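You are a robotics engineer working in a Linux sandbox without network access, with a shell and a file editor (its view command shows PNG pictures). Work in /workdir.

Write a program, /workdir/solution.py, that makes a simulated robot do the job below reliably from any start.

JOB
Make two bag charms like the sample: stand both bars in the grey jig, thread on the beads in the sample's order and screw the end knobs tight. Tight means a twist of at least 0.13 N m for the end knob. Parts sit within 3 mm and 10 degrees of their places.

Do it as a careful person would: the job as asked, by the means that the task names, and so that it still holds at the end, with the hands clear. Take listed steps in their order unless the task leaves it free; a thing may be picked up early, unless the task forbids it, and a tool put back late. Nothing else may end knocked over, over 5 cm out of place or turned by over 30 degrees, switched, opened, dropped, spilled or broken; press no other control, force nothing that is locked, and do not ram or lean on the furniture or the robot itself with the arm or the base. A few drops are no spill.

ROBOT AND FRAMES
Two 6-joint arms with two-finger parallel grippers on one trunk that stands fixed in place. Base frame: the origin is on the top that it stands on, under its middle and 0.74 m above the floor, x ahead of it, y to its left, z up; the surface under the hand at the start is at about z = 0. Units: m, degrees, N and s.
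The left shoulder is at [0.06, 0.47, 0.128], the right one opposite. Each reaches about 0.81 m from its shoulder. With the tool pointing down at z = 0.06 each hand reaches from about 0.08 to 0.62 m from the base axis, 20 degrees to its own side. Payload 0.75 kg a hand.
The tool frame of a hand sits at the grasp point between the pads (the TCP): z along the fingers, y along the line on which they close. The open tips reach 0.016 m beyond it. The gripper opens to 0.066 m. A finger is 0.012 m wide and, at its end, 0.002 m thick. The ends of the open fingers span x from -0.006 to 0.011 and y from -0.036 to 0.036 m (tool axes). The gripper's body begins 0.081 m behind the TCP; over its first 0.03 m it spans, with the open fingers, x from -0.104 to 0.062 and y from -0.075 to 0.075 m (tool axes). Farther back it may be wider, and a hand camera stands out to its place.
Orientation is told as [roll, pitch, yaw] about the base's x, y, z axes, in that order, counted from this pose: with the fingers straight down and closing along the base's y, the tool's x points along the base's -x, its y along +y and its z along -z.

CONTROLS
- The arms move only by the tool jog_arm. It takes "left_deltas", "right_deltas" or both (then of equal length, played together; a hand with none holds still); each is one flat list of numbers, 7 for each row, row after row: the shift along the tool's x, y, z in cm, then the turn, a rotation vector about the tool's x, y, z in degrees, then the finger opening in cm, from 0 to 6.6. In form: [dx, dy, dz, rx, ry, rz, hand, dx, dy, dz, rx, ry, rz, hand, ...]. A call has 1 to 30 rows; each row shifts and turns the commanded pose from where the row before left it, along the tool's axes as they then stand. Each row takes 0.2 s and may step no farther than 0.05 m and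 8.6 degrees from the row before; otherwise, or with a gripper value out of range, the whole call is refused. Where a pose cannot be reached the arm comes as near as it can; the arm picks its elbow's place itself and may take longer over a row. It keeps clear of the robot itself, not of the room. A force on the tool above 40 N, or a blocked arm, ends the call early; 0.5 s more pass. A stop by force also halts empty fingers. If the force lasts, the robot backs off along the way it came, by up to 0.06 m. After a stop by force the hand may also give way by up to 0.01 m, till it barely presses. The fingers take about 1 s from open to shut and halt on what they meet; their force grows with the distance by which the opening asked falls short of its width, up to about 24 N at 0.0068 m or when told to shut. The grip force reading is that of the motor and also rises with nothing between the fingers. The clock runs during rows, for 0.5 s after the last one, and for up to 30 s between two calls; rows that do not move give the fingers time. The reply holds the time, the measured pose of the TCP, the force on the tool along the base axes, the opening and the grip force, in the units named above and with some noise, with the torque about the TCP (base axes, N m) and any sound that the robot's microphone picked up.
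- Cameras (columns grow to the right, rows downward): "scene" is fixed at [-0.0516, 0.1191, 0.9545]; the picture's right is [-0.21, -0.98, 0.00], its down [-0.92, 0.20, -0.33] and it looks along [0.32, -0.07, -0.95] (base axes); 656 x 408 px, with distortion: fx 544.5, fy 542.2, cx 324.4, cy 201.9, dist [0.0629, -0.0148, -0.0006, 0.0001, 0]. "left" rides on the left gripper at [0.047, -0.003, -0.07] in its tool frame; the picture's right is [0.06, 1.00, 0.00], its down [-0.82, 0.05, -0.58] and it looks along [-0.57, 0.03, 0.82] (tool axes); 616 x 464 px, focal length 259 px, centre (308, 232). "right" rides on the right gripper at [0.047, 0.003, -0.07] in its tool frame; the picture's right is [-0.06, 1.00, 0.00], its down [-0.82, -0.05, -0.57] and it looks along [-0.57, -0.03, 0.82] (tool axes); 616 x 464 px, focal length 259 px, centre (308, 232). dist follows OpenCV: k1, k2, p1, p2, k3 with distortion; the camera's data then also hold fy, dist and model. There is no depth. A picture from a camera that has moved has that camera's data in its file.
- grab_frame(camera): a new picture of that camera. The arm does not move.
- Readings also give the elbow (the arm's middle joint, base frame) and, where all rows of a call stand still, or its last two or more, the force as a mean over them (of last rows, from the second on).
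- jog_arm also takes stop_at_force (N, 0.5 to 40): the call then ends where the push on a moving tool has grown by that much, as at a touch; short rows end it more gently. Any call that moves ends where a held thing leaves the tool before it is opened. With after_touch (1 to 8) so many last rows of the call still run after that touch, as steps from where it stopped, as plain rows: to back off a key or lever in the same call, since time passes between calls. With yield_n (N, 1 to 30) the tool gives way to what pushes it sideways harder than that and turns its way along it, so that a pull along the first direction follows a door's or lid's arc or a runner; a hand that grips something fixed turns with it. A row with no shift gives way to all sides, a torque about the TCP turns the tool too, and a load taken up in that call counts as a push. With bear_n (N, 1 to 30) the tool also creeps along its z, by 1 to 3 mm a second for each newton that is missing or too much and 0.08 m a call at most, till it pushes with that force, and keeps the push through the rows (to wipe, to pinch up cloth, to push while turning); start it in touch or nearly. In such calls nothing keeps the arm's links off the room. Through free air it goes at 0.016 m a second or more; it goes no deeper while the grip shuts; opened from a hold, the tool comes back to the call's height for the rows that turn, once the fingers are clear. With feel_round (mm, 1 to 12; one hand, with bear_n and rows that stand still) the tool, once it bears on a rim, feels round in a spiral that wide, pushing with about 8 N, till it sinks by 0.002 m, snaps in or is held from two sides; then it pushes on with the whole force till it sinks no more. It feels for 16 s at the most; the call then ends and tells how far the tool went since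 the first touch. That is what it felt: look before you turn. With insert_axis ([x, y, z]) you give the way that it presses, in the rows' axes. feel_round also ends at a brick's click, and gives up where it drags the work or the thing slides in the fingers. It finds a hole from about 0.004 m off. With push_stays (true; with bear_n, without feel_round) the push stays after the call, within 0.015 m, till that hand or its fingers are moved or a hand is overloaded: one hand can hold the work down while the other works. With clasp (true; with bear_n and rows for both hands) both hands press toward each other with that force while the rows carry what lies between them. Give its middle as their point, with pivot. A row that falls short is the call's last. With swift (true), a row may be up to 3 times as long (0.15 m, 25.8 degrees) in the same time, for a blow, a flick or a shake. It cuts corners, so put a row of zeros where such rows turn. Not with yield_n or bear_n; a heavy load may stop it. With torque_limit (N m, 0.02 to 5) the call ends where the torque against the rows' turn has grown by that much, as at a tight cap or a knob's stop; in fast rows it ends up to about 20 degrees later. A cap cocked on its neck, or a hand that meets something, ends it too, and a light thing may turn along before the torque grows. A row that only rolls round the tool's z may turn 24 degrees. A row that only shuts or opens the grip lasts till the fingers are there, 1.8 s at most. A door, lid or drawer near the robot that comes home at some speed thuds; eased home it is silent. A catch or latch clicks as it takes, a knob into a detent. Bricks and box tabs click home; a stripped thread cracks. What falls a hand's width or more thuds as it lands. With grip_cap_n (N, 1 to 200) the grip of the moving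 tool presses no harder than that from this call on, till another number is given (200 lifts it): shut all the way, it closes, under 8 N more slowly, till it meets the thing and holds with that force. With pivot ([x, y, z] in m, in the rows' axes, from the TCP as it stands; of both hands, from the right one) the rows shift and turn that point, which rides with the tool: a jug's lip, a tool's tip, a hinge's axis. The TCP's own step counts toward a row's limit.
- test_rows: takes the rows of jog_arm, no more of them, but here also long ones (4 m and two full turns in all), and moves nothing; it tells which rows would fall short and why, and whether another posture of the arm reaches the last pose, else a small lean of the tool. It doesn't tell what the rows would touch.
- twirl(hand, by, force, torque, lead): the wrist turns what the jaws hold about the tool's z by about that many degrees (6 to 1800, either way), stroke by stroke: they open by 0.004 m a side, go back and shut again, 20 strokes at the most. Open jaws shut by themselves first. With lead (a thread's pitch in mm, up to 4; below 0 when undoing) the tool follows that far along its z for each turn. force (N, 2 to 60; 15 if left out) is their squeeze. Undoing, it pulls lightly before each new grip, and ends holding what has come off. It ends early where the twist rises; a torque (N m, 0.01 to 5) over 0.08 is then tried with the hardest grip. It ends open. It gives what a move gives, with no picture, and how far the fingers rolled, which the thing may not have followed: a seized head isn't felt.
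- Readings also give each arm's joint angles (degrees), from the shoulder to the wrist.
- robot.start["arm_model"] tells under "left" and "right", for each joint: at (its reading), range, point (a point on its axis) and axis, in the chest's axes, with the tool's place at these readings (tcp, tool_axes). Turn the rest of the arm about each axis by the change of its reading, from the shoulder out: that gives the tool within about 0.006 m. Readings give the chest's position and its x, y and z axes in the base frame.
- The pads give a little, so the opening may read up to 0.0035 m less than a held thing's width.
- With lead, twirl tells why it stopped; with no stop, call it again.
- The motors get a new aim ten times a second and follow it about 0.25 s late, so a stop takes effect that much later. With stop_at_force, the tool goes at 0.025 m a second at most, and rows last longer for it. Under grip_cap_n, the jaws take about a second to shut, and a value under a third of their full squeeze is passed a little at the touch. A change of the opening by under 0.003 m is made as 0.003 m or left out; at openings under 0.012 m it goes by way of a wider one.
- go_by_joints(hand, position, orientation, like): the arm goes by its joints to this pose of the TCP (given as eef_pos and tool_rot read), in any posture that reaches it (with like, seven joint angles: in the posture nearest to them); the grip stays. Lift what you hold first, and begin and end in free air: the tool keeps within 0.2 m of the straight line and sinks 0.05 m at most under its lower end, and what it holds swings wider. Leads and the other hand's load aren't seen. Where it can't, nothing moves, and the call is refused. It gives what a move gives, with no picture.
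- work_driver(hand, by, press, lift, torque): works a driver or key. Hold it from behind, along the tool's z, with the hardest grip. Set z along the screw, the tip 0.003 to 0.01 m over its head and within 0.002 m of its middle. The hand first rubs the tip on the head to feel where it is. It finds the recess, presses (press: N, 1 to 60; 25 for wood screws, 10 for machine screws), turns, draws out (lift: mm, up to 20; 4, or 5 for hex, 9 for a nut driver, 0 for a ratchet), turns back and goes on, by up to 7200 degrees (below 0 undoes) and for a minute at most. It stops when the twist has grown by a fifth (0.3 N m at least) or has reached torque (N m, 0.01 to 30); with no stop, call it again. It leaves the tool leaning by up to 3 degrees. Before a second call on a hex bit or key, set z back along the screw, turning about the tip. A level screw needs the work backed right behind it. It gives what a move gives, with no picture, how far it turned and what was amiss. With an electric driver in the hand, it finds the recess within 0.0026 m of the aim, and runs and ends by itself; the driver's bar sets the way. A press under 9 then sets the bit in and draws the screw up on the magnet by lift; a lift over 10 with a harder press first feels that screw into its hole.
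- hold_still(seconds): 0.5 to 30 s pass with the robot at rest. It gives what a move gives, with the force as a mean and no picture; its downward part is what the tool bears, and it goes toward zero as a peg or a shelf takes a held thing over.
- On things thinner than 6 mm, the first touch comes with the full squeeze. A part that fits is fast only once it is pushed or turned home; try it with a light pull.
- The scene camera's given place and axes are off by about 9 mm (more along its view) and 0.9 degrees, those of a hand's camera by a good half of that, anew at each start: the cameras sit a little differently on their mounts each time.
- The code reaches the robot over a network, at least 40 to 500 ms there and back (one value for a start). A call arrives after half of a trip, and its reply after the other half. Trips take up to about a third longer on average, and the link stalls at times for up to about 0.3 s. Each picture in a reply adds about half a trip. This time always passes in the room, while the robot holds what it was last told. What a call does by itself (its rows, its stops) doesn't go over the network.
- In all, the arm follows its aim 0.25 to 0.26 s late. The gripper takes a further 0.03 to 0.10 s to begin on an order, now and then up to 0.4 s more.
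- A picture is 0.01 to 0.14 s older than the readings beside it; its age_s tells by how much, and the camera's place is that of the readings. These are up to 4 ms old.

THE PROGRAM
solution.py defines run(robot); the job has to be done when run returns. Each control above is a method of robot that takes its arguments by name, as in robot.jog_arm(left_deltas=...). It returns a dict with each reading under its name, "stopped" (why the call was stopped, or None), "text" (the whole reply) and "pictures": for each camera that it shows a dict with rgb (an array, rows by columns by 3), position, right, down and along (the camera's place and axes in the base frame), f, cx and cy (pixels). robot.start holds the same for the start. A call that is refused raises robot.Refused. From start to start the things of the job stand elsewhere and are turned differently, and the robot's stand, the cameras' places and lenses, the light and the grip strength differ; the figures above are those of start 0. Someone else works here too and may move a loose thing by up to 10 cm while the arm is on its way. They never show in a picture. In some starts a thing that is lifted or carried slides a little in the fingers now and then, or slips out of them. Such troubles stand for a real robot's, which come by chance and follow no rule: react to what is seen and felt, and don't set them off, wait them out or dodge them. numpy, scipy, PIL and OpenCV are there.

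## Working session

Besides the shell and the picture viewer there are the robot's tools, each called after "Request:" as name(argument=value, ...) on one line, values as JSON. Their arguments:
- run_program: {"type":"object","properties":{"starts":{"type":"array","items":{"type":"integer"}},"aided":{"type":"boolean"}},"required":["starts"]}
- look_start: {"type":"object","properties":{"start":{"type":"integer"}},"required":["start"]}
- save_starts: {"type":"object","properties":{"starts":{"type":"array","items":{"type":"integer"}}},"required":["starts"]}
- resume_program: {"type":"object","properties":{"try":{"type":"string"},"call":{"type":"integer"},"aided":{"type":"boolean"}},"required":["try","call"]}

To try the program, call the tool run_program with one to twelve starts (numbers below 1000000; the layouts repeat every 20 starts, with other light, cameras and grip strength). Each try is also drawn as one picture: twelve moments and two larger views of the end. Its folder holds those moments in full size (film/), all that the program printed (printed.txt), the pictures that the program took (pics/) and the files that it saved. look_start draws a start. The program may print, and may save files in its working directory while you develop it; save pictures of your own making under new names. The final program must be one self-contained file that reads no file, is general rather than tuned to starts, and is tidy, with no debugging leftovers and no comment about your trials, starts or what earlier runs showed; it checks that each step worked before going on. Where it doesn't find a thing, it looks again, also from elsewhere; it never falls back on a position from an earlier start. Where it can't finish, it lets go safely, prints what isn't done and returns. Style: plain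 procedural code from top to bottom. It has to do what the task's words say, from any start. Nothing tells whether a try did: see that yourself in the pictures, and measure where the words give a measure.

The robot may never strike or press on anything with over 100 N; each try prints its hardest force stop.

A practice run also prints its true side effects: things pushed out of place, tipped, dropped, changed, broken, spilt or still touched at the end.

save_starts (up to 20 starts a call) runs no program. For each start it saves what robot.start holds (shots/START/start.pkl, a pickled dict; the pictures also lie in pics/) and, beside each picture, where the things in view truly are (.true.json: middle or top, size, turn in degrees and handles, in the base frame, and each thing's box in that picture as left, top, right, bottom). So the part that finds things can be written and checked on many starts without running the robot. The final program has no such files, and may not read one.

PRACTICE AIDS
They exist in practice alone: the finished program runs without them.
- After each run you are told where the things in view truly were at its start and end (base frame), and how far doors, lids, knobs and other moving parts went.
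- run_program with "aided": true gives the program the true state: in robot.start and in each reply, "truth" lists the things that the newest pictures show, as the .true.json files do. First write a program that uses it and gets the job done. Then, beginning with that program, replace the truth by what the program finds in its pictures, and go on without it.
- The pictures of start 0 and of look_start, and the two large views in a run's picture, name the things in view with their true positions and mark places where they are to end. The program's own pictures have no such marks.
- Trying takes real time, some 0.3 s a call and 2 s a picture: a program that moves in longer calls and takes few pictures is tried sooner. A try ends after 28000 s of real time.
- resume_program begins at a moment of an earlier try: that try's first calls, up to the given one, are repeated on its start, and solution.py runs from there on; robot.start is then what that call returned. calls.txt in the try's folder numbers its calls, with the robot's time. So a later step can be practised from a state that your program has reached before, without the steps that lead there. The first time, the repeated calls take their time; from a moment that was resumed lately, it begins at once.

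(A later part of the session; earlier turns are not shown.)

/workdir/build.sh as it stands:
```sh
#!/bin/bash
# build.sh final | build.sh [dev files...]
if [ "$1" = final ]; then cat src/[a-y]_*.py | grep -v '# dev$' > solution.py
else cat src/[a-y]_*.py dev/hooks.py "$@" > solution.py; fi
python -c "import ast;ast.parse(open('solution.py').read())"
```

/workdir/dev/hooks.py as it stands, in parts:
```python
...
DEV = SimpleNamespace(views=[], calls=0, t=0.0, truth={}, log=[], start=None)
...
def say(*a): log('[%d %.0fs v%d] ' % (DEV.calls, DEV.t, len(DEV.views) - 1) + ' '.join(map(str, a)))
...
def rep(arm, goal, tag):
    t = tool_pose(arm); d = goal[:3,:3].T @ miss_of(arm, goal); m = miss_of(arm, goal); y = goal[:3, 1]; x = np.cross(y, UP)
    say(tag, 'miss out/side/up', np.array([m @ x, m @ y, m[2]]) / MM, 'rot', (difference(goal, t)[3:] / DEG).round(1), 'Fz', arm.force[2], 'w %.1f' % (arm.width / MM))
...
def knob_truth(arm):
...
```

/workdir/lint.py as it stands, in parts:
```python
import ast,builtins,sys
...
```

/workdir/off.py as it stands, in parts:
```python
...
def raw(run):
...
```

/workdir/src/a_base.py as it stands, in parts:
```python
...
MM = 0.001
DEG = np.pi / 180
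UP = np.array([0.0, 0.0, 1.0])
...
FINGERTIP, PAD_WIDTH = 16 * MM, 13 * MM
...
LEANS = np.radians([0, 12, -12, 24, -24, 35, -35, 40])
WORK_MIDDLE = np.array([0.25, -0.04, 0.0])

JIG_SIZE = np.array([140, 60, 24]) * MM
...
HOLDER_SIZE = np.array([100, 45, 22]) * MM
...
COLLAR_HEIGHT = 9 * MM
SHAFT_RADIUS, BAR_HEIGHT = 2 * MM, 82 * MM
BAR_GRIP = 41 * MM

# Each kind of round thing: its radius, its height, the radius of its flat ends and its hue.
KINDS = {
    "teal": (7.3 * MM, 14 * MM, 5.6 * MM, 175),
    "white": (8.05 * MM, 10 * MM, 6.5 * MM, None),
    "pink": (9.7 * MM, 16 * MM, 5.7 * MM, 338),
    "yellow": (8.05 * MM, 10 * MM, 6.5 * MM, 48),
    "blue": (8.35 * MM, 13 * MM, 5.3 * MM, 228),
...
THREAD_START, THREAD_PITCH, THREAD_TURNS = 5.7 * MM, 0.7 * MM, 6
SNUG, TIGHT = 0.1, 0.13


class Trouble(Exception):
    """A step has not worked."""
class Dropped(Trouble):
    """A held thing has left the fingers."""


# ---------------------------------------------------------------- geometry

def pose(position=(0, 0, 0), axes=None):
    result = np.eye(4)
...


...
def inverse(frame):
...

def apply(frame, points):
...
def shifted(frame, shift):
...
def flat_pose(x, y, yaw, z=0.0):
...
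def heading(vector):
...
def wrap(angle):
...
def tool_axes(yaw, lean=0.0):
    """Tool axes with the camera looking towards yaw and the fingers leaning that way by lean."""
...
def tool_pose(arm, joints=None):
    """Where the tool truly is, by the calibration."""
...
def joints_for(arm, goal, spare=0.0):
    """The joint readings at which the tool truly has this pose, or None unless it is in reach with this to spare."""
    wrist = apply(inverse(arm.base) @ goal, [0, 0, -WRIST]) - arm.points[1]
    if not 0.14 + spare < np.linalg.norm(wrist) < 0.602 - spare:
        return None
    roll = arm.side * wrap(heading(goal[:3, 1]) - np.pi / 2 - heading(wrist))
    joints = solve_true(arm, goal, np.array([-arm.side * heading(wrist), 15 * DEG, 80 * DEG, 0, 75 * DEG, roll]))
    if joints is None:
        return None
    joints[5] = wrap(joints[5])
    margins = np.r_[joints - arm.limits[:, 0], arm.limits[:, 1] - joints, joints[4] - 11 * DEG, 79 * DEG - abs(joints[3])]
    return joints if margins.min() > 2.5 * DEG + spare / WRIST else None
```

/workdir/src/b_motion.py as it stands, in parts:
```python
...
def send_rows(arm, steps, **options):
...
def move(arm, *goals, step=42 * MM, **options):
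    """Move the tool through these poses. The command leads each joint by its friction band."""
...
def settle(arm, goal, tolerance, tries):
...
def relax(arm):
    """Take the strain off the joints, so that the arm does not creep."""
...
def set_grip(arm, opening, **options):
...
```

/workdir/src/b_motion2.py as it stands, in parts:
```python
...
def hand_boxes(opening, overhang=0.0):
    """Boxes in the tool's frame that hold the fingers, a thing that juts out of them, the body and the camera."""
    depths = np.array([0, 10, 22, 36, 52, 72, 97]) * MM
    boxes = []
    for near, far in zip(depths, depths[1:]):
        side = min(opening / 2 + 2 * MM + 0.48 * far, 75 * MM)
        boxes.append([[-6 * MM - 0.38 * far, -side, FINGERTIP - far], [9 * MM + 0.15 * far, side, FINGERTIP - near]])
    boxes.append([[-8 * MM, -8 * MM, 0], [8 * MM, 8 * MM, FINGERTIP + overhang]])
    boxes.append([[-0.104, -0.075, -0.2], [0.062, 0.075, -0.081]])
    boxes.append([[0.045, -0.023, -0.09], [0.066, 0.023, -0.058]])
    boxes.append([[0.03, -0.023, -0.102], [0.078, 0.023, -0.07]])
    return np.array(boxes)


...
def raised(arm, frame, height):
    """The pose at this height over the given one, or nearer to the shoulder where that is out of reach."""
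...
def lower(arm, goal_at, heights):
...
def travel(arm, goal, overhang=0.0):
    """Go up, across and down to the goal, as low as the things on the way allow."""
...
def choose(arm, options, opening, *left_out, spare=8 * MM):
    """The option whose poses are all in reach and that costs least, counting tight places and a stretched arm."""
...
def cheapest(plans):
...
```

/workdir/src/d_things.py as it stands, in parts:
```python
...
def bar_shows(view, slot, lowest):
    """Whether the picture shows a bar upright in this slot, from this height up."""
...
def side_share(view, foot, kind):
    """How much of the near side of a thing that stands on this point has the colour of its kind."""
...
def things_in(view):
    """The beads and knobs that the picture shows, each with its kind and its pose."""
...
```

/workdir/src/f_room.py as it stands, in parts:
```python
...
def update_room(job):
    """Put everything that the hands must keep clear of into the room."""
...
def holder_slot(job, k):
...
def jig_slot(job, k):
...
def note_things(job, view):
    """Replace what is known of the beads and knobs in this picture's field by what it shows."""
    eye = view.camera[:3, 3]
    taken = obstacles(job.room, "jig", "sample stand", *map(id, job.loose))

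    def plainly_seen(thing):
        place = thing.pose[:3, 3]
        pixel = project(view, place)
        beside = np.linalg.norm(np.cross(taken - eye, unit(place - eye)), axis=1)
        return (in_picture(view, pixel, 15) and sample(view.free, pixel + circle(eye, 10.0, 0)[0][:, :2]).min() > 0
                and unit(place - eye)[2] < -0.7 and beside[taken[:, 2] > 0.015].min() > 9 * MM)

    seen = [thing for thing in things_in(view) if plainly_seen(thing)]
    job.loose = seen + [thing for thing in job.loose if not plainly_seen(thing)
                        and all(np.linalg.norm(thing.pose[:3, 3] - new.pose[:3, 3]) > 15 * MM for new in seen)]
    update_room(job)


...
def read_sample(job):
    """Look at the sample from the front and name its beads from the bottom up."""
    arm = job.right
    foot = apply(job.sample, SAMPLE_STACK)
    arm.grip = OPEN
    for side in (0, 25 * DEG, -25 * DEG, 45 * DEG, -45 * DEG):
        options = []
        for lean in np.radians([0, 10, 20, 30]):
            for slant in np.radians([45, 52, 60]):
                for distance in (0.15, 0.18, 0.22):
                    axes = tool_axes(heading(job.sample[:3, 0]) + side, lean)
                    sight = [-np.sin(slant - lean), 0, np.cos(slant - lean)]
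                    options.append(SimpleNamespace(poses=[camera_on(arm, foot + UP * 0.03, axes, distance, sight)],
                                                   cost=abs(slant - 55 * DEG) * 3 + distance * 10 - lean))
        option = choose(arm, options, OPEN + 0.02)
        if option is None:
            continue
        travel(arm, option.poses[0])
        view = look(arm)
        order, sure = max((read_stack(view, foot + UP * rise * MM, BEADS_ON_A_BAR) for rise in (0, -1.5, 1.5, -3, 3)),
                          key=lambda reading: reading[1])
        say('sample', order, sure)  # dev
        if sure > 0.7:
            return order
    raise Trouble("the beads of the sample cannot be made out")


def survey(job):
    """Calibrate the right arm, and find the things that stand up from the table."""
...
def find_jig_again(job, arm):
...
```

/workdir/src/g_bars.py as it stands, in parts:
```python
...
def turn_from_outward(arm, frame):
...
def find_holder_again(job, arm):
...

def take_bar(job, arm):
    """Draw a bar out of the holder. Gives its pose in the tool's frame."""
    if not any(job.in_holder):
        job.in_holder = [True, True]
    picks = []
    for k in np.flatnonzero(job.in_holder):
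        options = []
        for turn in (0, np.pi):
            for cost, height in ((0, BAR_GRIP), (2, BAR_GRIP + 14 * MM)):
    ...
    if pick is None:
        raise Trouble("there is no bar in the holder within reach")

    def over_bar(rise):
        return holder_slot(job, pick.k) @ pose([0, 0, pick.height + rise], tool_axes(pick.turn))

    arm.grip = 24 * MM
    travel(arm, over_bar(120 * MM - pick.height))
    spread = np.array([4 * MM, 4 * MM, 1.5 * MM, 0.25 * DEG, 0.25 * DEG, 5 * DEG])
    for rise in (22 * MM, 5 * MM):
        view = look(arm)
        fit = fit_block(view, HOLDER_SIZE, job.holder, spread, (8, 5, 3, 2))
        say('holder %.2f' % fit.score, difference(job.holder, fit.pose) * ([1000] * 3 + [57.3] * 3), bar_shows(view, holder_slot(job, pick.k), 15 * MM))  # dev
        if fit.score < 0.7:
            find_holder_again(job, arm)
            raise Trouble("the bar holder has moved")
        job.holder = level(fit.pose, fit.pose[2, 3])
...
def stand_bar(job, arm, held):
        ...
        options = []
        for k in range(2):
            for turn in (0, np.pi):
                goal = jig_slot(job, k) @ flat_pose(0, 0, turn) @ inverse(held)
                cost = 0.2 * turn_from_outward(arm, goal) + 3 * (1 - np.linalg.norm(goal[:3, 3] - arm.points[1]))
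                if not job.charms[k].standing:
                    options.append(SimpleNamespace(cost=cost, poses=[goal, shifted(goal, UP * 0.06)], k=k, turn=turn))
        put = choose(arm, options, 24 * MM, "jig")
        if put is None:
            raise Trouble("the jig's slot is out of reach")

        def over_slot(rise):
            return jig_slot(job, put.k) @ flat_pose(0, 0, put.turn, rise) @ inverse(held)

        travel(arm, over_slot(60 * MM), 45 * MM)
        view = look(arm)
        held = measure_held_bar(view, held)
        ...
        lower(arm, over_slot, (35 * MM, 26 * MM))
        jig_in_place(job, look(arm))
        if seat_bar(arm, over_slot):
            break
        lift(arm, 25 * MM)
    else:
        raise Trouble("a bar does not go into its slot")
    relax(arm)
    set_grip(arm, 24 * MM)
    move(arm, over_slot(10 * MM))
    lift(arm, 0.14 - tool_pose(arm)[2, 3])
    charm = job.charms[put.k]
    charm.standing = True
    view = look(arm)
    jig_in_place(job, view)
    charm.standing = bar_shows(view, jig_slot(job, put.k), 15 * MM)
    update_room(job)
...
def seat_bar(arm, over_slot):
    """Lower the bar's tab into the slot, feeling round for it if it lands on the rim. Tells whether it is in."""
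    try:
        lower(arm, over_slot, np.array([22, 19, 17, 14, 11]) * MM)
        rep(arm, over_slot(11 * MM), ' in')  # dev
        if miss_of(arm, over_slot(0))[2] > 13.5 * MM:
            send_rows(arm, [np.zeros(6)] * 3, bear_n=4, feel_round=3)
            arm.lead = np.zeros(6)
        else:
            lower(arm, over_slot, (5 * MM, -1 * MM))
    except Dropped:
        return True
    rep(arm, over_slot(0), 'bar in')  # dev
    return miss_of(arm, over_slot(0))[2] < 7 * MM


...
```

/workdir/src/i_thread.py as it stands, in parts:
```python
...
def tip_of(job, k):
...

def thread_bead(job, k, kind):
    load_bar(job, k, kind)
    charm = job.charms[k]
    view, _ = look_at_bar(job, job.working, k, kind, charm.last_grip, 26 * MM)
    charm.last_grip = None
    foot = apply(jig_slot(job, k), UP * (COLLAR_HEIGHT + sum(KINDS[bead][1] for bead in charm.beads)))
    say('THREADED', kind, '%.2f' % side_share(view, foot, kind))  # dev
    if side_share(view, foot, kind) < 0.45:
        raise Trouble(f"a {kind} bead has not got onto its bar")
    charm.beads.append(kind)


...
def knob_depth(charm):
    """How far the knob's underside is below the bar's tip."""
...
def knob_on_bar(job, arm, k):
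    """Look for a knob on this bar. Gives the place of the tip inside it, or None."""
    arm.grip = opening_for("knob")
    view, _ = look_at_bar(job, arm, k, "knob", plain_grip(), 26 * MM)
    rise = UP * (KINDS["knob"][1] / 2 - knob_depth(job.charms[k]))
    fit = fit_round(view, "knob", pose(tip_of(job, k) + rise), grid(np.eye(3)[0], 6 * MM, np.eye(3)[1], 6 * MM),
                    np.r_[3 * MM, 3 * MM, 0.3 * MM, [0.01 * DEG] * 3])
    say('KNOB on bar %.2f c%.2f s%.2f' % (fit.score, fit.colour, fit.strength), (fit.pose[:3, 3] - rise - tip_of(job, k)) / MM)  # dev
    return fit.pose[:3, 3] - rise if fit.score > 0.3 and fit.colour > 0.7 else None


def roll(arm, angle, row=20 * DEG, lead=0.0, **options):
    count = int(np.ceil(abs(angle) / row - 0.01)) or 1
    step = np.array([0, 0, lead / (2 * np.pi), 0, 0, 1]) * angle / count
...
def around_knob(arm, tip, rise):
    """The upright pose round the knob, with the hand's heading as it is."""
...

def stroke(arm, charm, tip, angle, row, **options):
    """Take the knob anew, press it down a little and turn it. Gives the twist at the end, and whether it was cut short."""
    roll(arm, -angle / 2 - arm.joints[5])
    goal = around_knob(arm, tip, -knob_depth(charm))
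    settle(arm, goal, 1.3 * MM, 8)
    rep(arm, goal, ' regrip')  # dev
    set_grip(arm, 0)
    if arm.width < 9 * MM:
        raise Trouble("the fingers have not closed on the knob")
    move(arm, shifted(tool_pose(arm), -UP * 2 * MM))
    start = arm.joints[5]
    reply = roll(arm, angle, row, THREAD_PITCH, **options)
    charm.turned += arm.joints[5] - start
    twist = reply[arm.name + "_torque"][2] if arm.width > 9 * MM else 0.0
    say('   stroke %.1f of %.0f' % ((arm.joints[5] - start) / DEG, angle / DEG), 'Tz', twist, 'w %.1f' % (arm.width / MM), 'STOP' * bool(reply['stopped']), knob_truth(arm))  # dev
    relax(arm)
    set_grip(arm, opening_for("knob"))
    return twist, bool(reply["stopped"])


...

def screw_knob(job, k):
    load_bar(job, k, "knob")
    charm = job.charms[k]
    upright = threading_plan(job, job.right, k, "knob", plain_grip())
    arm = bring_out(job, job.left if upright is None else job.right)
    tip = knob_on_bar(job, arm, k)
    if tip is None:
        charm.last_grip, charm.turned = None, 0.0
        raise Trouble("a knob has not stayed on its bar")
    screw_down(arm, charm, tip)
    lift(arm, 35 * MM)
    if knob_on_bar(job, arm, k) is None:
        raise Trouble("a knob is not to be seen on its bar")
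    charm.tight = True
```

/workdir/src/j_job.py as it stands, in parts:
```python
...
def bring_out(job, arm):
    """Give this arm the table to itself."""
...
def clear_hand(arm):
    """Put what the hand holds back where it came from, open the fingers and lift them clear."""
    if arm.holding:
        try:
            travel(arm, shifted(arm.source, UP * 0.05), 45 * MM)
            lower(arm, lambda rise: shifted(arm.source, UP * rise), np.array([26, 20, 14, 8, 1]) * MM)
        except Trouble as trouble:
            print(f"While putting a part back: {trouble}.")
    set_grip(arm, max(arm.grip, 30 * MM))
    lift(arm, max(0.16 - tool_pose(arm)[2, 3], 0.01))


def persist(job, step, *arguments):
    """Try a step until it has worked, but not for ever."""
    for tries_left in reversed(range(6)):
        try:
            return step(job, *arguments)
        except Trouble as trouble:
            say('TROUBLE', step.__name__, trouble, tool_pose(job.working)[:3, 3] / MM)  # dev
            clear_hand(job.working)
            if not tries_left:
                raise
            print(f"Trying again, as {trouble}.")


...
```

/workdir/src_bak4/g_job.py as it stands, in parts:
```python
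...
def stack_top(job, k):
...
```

```bash
cd /workdir && cp -r src src_bak5 && python - <<'EOF'
import re
def sub(path, old, new):
    s = open(path).read()
    assert s.count(old) == 1, (path, old[:50], s.count(old))
    open(path, 'w').write(s.replace(old, new))

# --- constants
sub('src/a_base.py', 'WORK_MIDDLE = np.array([0.25, -0.04, 0.0])\n', 'WORK_MIDDLE, WORK_HALF_WIDTH = np.array([0.25, -0.04, 0.0]), 0.44\n')
sub('src/a_base.py', 'BAR_GRIP = 41 * MM\n', 'BAR_GRIP, BAR_OPENING = 41 * MM, 24 * MM\n')
sub('src/a_base.py', 'SNUG, TIGHT = 0.1, 0.13\n', 'SCREWING_OPENING = 38 * MM\nSNUG, TIGHT = 0.1, 0.13\n')
sub('src/a_base.py', '''    """A held thing has left the fingers."""
''', '''    """A held thing has left the fingers."""


class Hopeless(Trouble):
    """Trying again would not help."""
''')

# --- things beyond the work area
sub('src/f_room.py', '''    seen = [thing for thing in things_in(view) if plainly_seen(thing)]
''', '''    seen = [thing for thing in things_in(view) if abs(thing.pose[1, 3]) < WORK_HALF_WIDTH and plainly_seen(thing)]
''')

# --- bars
s = open('src/g_bars.py').read()
a = s.index('def take_bar('); b = s.index('    spread = np.array([4 * MM, 4 * MM, 1.5 * MM, 0.25 * DEG, 0.25 * DEG, 5 * DEG])')
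s = s[:a] + '''def standing_plan(job, arm, held, spare=8 * MM):
    """The best way to stand a bar that is held like this in the farthest free slot, or None."""
    k = max((k for k, charm in enumerate(job.charms) if not charm.standing),
            key=lambda k: np.linalg.norm(jig_slot(job, k)[:3, 3] - arm.points[1]))
    goals = {turn: jig_slot(job, k) @ flat_pose(0, 0, turn) @ inverse(held) for turn in (0, np.pi)}
    options = [SimpleNamespace(cost=0.2 * turn_from_outward(arm, goal), poses=[goal, shifted(goal, UP * 0.06)],
                               k=k, turn=turn) for turn, goal in goals.items()]
    return choose(arm, options, BAR_OPENING, "jig", spare=spare)


def drawing_plan(job, arm):
    """The best grip on a bar in the holder with which the hand also reaches the jig, or None.

    An upright hand whose pads lie along the tab is the most exact; a leaning one reaches farther.
    """
    grips = []
    for turn in np.arange(0, 360, 30) * DEG:
        for lean in np.array([0, 15, 30]) * DEG:
            for higher in (0, 1):
                grip = pose(UP * (BAR_GRIP + higher * 14 * MM), tool_axes(turn, lean))
                onward = standing_plan(job, arm, inverse(grip))
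                if onward is not None:
                    grips.append((grip, onward.cost + 2 * higher + 4 * abs(np.sin(turn)) + 12 * lean))
    plans = []
    for k in np.flatnonzero(job.in_holder):
        options = [SimpleNamespace(cost=cost + 0.2 * turn_from_outward(arm, holder_slot(job, k) @ grip), k=k, grip=grip,
                                   poses=[holder_slot(job, k) @ shifted(grip, UP * rise) for rise in (0, 0.06)])
                   for grip, cost in grips]
        plans.append(choose(arm, options, BAR_OPENING, ("waiting", k), "holder"))
    return cheapest(plans)


def take_bar(job, arm):
    """Draw a bar out of the holder. Gives its pose in the tool's frame."""
    if not any(job.in_holder):
        job.in_holder = [True, True]
    pick = drawing_plan(job, arm)
    if pick is None:
        find_holder_again(job, arm)
        find_jig_again(job, arm)
        raise Trouble("the hand cannot bring a bar from the holder to the jig")
    say('BAR PLAN cost %.1f' % pick.cost, 'height %.0f turn %.0f lean %.0f' % (pick.grip[2, 3] / MM, heading(pick.grip[:3, 1]) / DEG - 90, np.arccos(-pick.grip[2, 2]) / DEG))  # dev

    def over_bar(rise):
        return holder_slot(job, pick.k) @ shifted(pick.grip, UP * rise)

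    arm.grip = BAR_OPENING
    travel(arm, raised(arm, over_bar(0), HOLDER_SIZE[2] + 120 * MM))
''' + s[b:]
a = s.index('        options = []\n        for k in range(2):'); b = s.index('        if put is None:')
s = s[:a] + '        put = standing_plan(job, arm, held) or standing_plan(job, arm, held, 2 * MM)\n' + s[b:]
s = s.replace('set_grip(arm, 24 * MM)', 'set_grip(arm, BAR_OPENING)')
s = s.replace('''            send_rows(arm, [np.zeros(6)] * 3, bear_n=4, feel_round=3)''', '''            send_rows(arm, [np.zeros(6)] * 3, bear_n=4, feel_round=3, insert_axis=(-tool_pose(arm)[2, :3]).tolist())''')
open('src/g_bars.py', 'w').write(s)

# --- screwing
s = open('src/i_thread.py').read()
a = s.index('def stroke('); b = s.index('def screw_knob(')
s = s[:a] + '''def stroke(arm, charm, tip, middle, angle, row, **options):
    """Take the knob anew, press it down a little and turn it, with the wrist passing this middle angle halfway.

    Gives the twist at the end, and whether the stroke was cut short.
    """
    roll(arm, middle - angle / 2 - arm.joints[5])
    goal = around_knob(arm, tip, -knob_depth(charm))
    settle(arm, goal, 1.3 * MM, 8)
    rep(arm, goal, ' regrip')  # dev
    set_grip(arm, 0)
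    if arm.width < 9 * MM:
        raise Trouble("the fingers have not closed on the knob")
    move(arm, shifted(tool_pose(arm), -UP * 2 * MM))
    start = arm.joints[5]
    reply = roll(arm, angle, row, THREAD_PITCH, **options)
    charm.turned += arm.joints[5] - start
    twist = reply[arm.name + "_torque"][2] if arm.width > 9 * MM else 0.0
    say('   stroke %.1f of %.0f' % ((arm.joints[5] - start) / DEG, angle / DEG), 'Tz', twist, 'w %.1f' % (arm.width / MM), 'STOP' * bool(reply['stopped']), knob_truth(arm))  # dev
    relax(arm)
    set_grip(arm, SCREWING_OPENING)
    return twist, bool(reply["stopped"])


def tighten(arm, charm, tip):
    """Turn the knob on in quick, short strokes. Tells whether it ends tight.

    A pad that slips pushes the knob aside, so each stroke grips it from another side, which centres it again.
    """
    twists = []
    while len(twists) < 15 and (len(twists) < 3 or max(twists[-3:]) >= SNUG):
        middle = wrap(len(twists) * 144 * DEG) / 2
        twists.append(stroke(arm, charm, tip, middle, 23 * DEG, 23 * DEG)[0])
        if len(twists) >= 5 and np.mean(twists[-4:]) >= SNUG and twists[-1] >= TIGHT:
            say('TIGHTENED turned %.0f' % (charm.turned / DEG), [round(t * 100) for t in twists])  # dev
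            return True
    say('TIGHTENED not, turned %.0f' % (charm.turned / DEG), [round(t * 100) for t in twists])  # dev
    return False


def screw_down(arm, charm, tip):
    """Spin the knob down in long strokes until it resists, and tighten it."""
    lower(arm, lambda rise: around_knob(arm, tip, rise - knob_depth(charm)), (12 * MM, 0))
    for _ in range(18):
        twist, cut_short = stroke(arm, charm, tip, 0, 220 * DEG, 15 * DEG, torque_limit=SNUG)
        if (cut_short or twist >= SNUG) and tighten(arm, charm, tip):
            return
    raise Trouble("a knob does not get tight")


''' + s[b:]
open('src/i_thread.py', 'w').write(s)
sub('src/i_thread.py', '''    say('KNOB on bar %.2f c%.2f s%.2f' % (fit.score, fit.colour, fit.strength), (fit.pose[:3, 3] - rise - tip_of(job, k)) / MM)  # dev
    return fit.pose[:3, 3] - rise if fit.score > 0.3 and fit.colour > 0.7 else None
''', '''    say('KNOB on bar %.2f c%.2f s%.2f' % (fit.score, fit.colour, fit.strength), (fit.pose[:3, 3] - rise - tip_of(job, k)) / MM)  # dev
    if fit.score > 0.3 and fit.colour > 0.7:
        return fit.pose[:3, 3] - rise
    check_standing(job, k, view)
    return None
''')
sub('src/i_thread.py', '''def thread_bead(job, k, kind):''', '''def stack_top(job, k, count):
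    """The point on which the next bead lies, after so many have been threaded."""
    return apply(jig_slot(job, k), UP * (COLLAR_HEIGHT + sum(KINDS[bead][1] for bead in job.charms[k].beads[:count])))


def check_standing(job, k, view):
    """Give up unless the picture shows the bar or one of its coloured beads in place."""
    charm = job.charms[k]
    shares = [side_share(view, stack_top(job, k, n), kind) for n, kind in enumerate(charm.beads) if kind != "white"]
    say('STANDING?', np.round(shares, 2), bar_shows(view, jig_slot(job, k), 50 * MM))  # dev
    if max(shares, default=0) < 0.3 and not bar_shows(view, jig_slot(job, k), 50 * MM):
        charm.standing = False
        raise Hopeless("a bar no longer stands in the jig")


def thread_bead(job, k, kind):''')
sub('src/i_thread.py', '''    foot = apply(jig_slot(job, k), UP * (COLLAR_HEIGHT + sum(KINDS[bead][1] for bead in charm.beads)))
''', '''    foot = stack_top(job, k, len(charm.beads))
''')
sub('src/i_thread.py', '''    if side_share(view, foot, kind) < 0.45:
''', '''    if side_share(view, foot, kind) < 0.45:
        check_standing(job, k, view)
''')
sub('src/j_job.py', '''            if not tries_left:
''', '''            if not tries_left or isinstance(trouble, Hopeless):
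''')
sub('src/j_job.py', '''    if arm.holding:
        try:
            travel(arm, shifted(arm.source, UP * 0.05), 45 * MM)
            lower(arm, lambda rise: shifted(arm.source, UP * rise), np.array([26, 20, 14, 8, 1]) * MM)
''', '''    def over_source(rise):
        return shifted(arm.source, UP * rise)

    if arm.holding:
        try:
            travel(arm, over_source(50 * MM), 45 * MM)
            lower(arm, over_source, (35 * MM, 26 * MM))
            if arm.holding == "bar":
                seat_bar(arm, over_source)
            else:
                lower(arm, over_source, np.array([14, 8, 1]) * MM)
''')
EOF
./build.sh final && python lint.py 1; sed -n 1,140p src/g_bars.py | sed -n 45,140p
```

```text
unused {'run'}
long [233]

def take_bar(job, arm):
    """Draw a bar out of the holder. Gives its pose in the tool's frame."""
    if not any(job.in_holder):
        job.in_holder = [True, True]
    pick = drawing_plan(job, arm)
    if pick is None:
        find_holder_again(job, arm)
        find_jig_again(job, arm)
        raise Trouble("the hand cannot bring a bar from the holder to the jig")
    say('BAR PLAN cost %.1f' % pick.cost, 'height %.0f turn %.0f lean %.0f' % (pick.grip[2, 3] / MM, heading(pick.grip[:3, 1]) / DEG - 90, np.arccos(-pick.grip[2, 2]) / DEG))  # dev

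    def over_bar(rise):
        return holder_slot(job, pick.k) @ shifted(pick.grip, UP * rise)

    arm.grip = BAR_OPENING
    travel(arm, raised(arm, over_bar(0), HOLDER_SIZE[2] + 120 * MM))
    spread = np.array([4 * MM, 4 * MM, 1.5 * MM, 0.25 * DEG, 0.25 * DEG, 5 * DEG])
    for rise in (22 * MM, 5 * MM):
        view = look(arm)
        fit = fit_block(view, HOLDER_SIZE, job.holder, spread, (8, 5, 3, 2))
        say('holder %.2f' % fit.score, difference(job.holder, fit.pose) * ([1000] * 3 + [57.3] * 3), bar_shows(view, holder_slot(job, pick.k), 15 * MM))  # dev
        if fit.score < 0.7:
            find_holder_again(job, arm)
            raise Trouble("the bar holder has moved")
        job.holder = level(fit.pose, fit.pose[2, 3])
        move(arm, over_bar(rise))
    move(arm, over_bar(0))
    settle(arm, over_bar(0), 1.2 * MM, 4)
    rep(arm, over_bar(0), 'bar grasp')  # dev
    set_grip(arm, 0)
    if not 1.2 * MM < arm.width < 6 * MM:
        job.in_holder[pick.k] = bar_shows(view, holder_slot(job, pick.k), 15 * MM)
        raise Trouble("the fingers have not closed on a bar")
    held = inverse(tool_pose(arm)) @ holder_slot(job, pick.k)
    held[1, 3] = 0
    arm.holding, arm.source = "bar", tool_pose(arm)
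    job.in_holder[pick.k] = False
    update_room(job)
    lower(arm, over_bar, (8 * MM, 20 * MM, 50 * MM))
    return held


def measure_held_bar(view, held):
    """The pose of the bar in the tool's frame, lower than before if its tip shows that it has slid."""
    shifts = grid(UP, 22 * MM, view.tool[:3, 1], 1.5 * MM, 0.3 * MM) - UP * 15 * MM
    slide = -tip_shift(view, apply(view.tool @ held, UP * BAR_HEIGHT), shifts)[2]
    return held @ pose(-UP * slide) if slide > 3 * MM else held


def stand_bar(job, arm, held):
    """Put the held bar into a free slot of the jig."""
    for _ in range(6):
        put = standing_plan(job, arm, held) or standing_plan(job, arm, held, 2 * MM)
        if put is None:
            raise Trouble("the jig's slot is out of reach")

        def over_slot(rise):
            return jig_slot(job, put.k) @ flat_pose(0, 0, put.turn, rise) @ inverse(held)

        travel(arm, over_slot(60 * MM), 45 * MM)
        view = look(arm)
        held = measure_held_bar(view, held)
        if not jig_in_place(job, view):
            find_jig_again(job, arm)
            continue
        lower(arm, over_slot, (35 * MM, 26 * MM))
        jig_in_place(job, look(arm))
        if seat_bar(arm, over_slot):
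            break
        lift(arm, 25 * MM)
    else:
        raise Trouble("a bar does not go into its slot")
    relax(arm)
    set_grip(arm, BAR_OPENING)
    move(arm, over_slot(10 * MM))
    lift(arm, 0.14 - tool_pose(arm)[2, 3])
    charm = job.charms[put.k]
    charm.standing = True
    view = look(arm)
    jig_in_place(job, view)
    charm.standing = bar_shows(view, jig_slot(job, put.k), 15 * MM)
    update_room(job)
    if not charm.standing:
        raise Trouble("a bar does not stand in the jig")


def seat_bar(arm, over_slot):
    """Lower the bar's tab into the slot, feeling round for it if it lands on the rim. Tells whether it is in."""
    try:
        lower(arm, over_slot, np.array([22, 19, 17, 14, 11]) * MM)
        rep(arm, over_slot(11 * MM), ' in')  # dev
        if miss_of(arm, over_slot(0))[2] > 13.5 * MM:
            send_rows(arm, [np.zeros(6)] * 3, bear_n=4, feel_round=3, insert_axis=(-tool_pose(arm)[2, :3]).tolist())
            arm.lead = np.zeros(6)
        else:
```

```bash
cd /workdir && python - <<'EOF'
s=open('src/b_motion2.py').read()
s=s.replace("boxes.append([[-8 * MM, -8 * MM, 0], [8 * MM, 8 * MM, FINGERTIP + overhang]])","boxes.append([[-8 * MM, -8 * MM, 0], [8 * MM + overhang / 2, 8 * MM, FINGERTIP + overhang]])")
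open('src/b_motion2.py','w').write(s)
s=open('src/a_base.py').read()
s=s.replace("""    margins = np.r_[joints - arm.limits[:, 0], arm.limits[:, 1] - joints, joints[4] - 11 * DEG, 79 * DEG - abs(joints[3])]
""","""    margins = np.r_[joints - arm.limits[:, 0], arm.limits[:, 1] - joints,
                    joints[4] - 11 * DEG, 79 * DEG - abs(joints[3])]
""")
open('src/a_base.py','w').write(s)
EOF
cat > t52.py <<'EOF'
import sys; sys.argv=['x']; exec(open('off.py').read().split("if __name__")[0])
import copy
for run in sorted(glob.glob('runs/038_*')+glob.glob('runs/039_*')+glob.glob('runs/049_*')):
    R=raw(run); r=[r for r in R if 'take_bar' in r['tag']][0]
    job=SimpleNamespace(room={},**copy.deepcopy(r['job'])); arm=SimpleNamespace(room=job.room,**r['arm']); update_room(job)
    out=[]
    for n in range(2):
        t=time.time(); p=drawing_plan(job,arm)
        if p is None: out.append('NONE'); break
        out.append('k%d cost %.1f h%.0f turn %.0f lean %.0f (%.1fs)'%(p.k,p.cost,p.grip[2,3]/MM,heading(p.grip[:3,1])/DEG-90,np.arccos(-p.grip[2,2])/DEG,time.time()-t))
        put=standing_plan(job,arm,inverse(p.grip)); job.in_holder[p.k]=False; job.charms[put.k].standing=True; update_room(job)
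    print(run[5:],out)
EOF
python t52.py
```

```text
038_start32 ['k1 cost 0.2 h41 turn 0 lean 0 (0.2s)', 'k0 cost 0.2 h41 turn 0 lean 0 (0.3s)']
038_start34 ['k1 cost 0.6 h41 turn 0 lean 0 (0.2s)', 'k0 cost 0.5 h41 turn 0 lean 0 (0.3s)']
038_start35 ['k1 cost 0.2 h41 turn 0 lean 0 (0.3s)', 'k0 cost 0.2 h41 turn 0 lean 0 (0.3s)']
038_start36 ['k1 cost 0.2 h41 turn 0 lean 0 (0.3s)', 'k0 cost 0.2 h41 turn 0 lean 0 (0.3s)']
039_start37 ['k1 cost 0.4 h41 turn 0 lean 0 (0.3s)', 'k0 cost 0.4 h41 turn 0 lean 0 (0.3s)']
039_start38 ['k1 cost 0.2 h41 turn 0 lean 0 (0.3s)', 'k0 cost 0.3 h41 turn 0 lean 0 (0.3s)']
039_start39 ['k1 cost 0.3 h41 turn 0 lean 0 (0.2s)', 'k0 cost 0.7 h41 turn -180 lean 0 (0.2s)']
039_start40 ['k1 cost 0.4 h41 turn 0 lean 0 (0.2s)', 'k0 cost 0.4 h41 turn 0 lean 0 (0.3s)']
039_start41 ['k1 cost 0.4 h41 turn 0 lean 0 (0.3s)', 'k0 cost 0.4 h41 turn 0 lean 0 (0.3s)']
039_start42 ['k0 cost 0.6 h41 turn -180 lean 0 (0.3s)', 'k1 cost 3.4 h55 turn 0 lean 0 (0.3s)']
039_start43 ['k1 cost 0.3 h41 turn 0 lean 0 (0.2s)', 'k0 cost 0.3 h41 turn 0 lean 0 (0.3s)']
039_start44 ['k1 cost 0.5 h41 turn 0 lean 0 (0.2s)', 'k0 cost 0.5 h41 turn 0 lean 0 (0.3s)']
049_start45 ['k1 cost 0.2 h41 turn 0 lean 0 (0.2s)', 'k0 cost 0.2 h41 turn 0 lean 0 (0.3s)']
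049_start46 ['k1 cost 0.2 h41 turn 0 lean 0 (0.2s)', 'k0 cost 0.2 h41 turn 0 lean 0 (0.2s)']
049_start47 ['k1 cost 0.3 h41 turn 0 lean 0 (0.2s)', 'k0 cost 0.3 h41 turn 0 lean 0 (0.3s)']
049_start48 ['k1 cost 0.4 h41 turn 0 lean 0 (0.2s)', 'k0 cost 0.5 h41 turn 0 lean 0 (0.3s)']
049_start49 ['k1 cost 0.1 h41 turn 0 lean 0 (0.2s)', 'k0 cost 0.2 h41 turn 0 lean 0 (0.2s)']
049_start50 ['k1 cost 0.2 h41 turn 0 lean 0 (0.2s)', 'k0 cost 0.3 h41 turn 0 lean 0 (0.3s)']
049_start51 ['k0 cost 3.5 h41 turn 0 lean 15 (0.2s)', 'k1 cost 0.4 h41 turn 0 lean 0 (0.3s)']
049_start52 ['k1 cost 0.2 h41 turn 0 lean 0 (0.2s)', 'k0 cost 0.2 h41 turn 0 lean 0 (0.3s)']
049_start53 ['k0 cost 0.6 h41 turn -180 lean 0 (0.3s)', 'k1 cost 2.6 h41 turn -150 lean 0 (0.3s)']
049_start54 ['k1 cost 0.6 h41 turn 0 lean 0 (0.3s)', 'k0 cost 0.5 h41 turn 0 lean 0 (0.3s)']
049_start55 ['k1 cost 0.2 h41 turn 0 lean 0 (0.3s)', 'k0 cost 0.2 h41 turn 0 lean 0 (0.3s)']
049_start56 ['k1 cost 0.2 h41 turn 0 lean 0 (0.3s)', 'k0 cost 0.2 h41 turn 0 lean 0 (0.3s)']
```

```bash
cd /workdir && cat > dev/e17.py <<'EOF'
def drawing_plan(job, arm):
    n = sum(c.standing for c in job.charms)
    want_lean, want_sin = ((30, 0), (15, 1))[n] if job.holder[0, 3] * 1e4 % 2 < 1 else ((30, 0.87), (0, 1))[n]
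    grips = []
    for turn in np.arange(0, 360, 30) * DEG:
        for lean in np.array([0, 15, 30]) * DEG:
            for higher in (0, 1):
                grip = pose(UP * (BAR_GRIP + higher * 14 * MM), tool_axes(turn, lean))
                onward = standing_plan(job, arm, inverse(grip))
                if onward is not None:
                    grips.append((grip, onward.cost + 2 * higher + 4 * abs(abs(np.sin(turn)) - want_sin) + 24 * abs(lean - want_lean * DEG)))
    plans = []
    for k in np.flatnonzero(job.in_holder):
        options = [SimpleNamespace(cost=cost + 0.2 * turn_from_outward(arm, holder_slot(job, k) @ grip), k=k, grip=grip,
                                   poses=[holder_slot(job, k) @ shifted(grip, UP * rise) for rise in (0, 0.06)])
                   for grip, cost in grips]
        plans.append(choose(arm, options, BAR_OPENING, ("waiting", k), "holder"))
    return cheapest(plans)
def make_charms(job):
    bring_out(job, job.right)
    survey(job)
    for _ in job.charms:
        persist(job, move_bar)
    for l in DEV.log:
        if 'BAR PLAN' in l or 'bar in' in l: print(l[:110])
def report(job): pass
EOF
./build.sh dev/e17.py
```

```text
(no output)
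```

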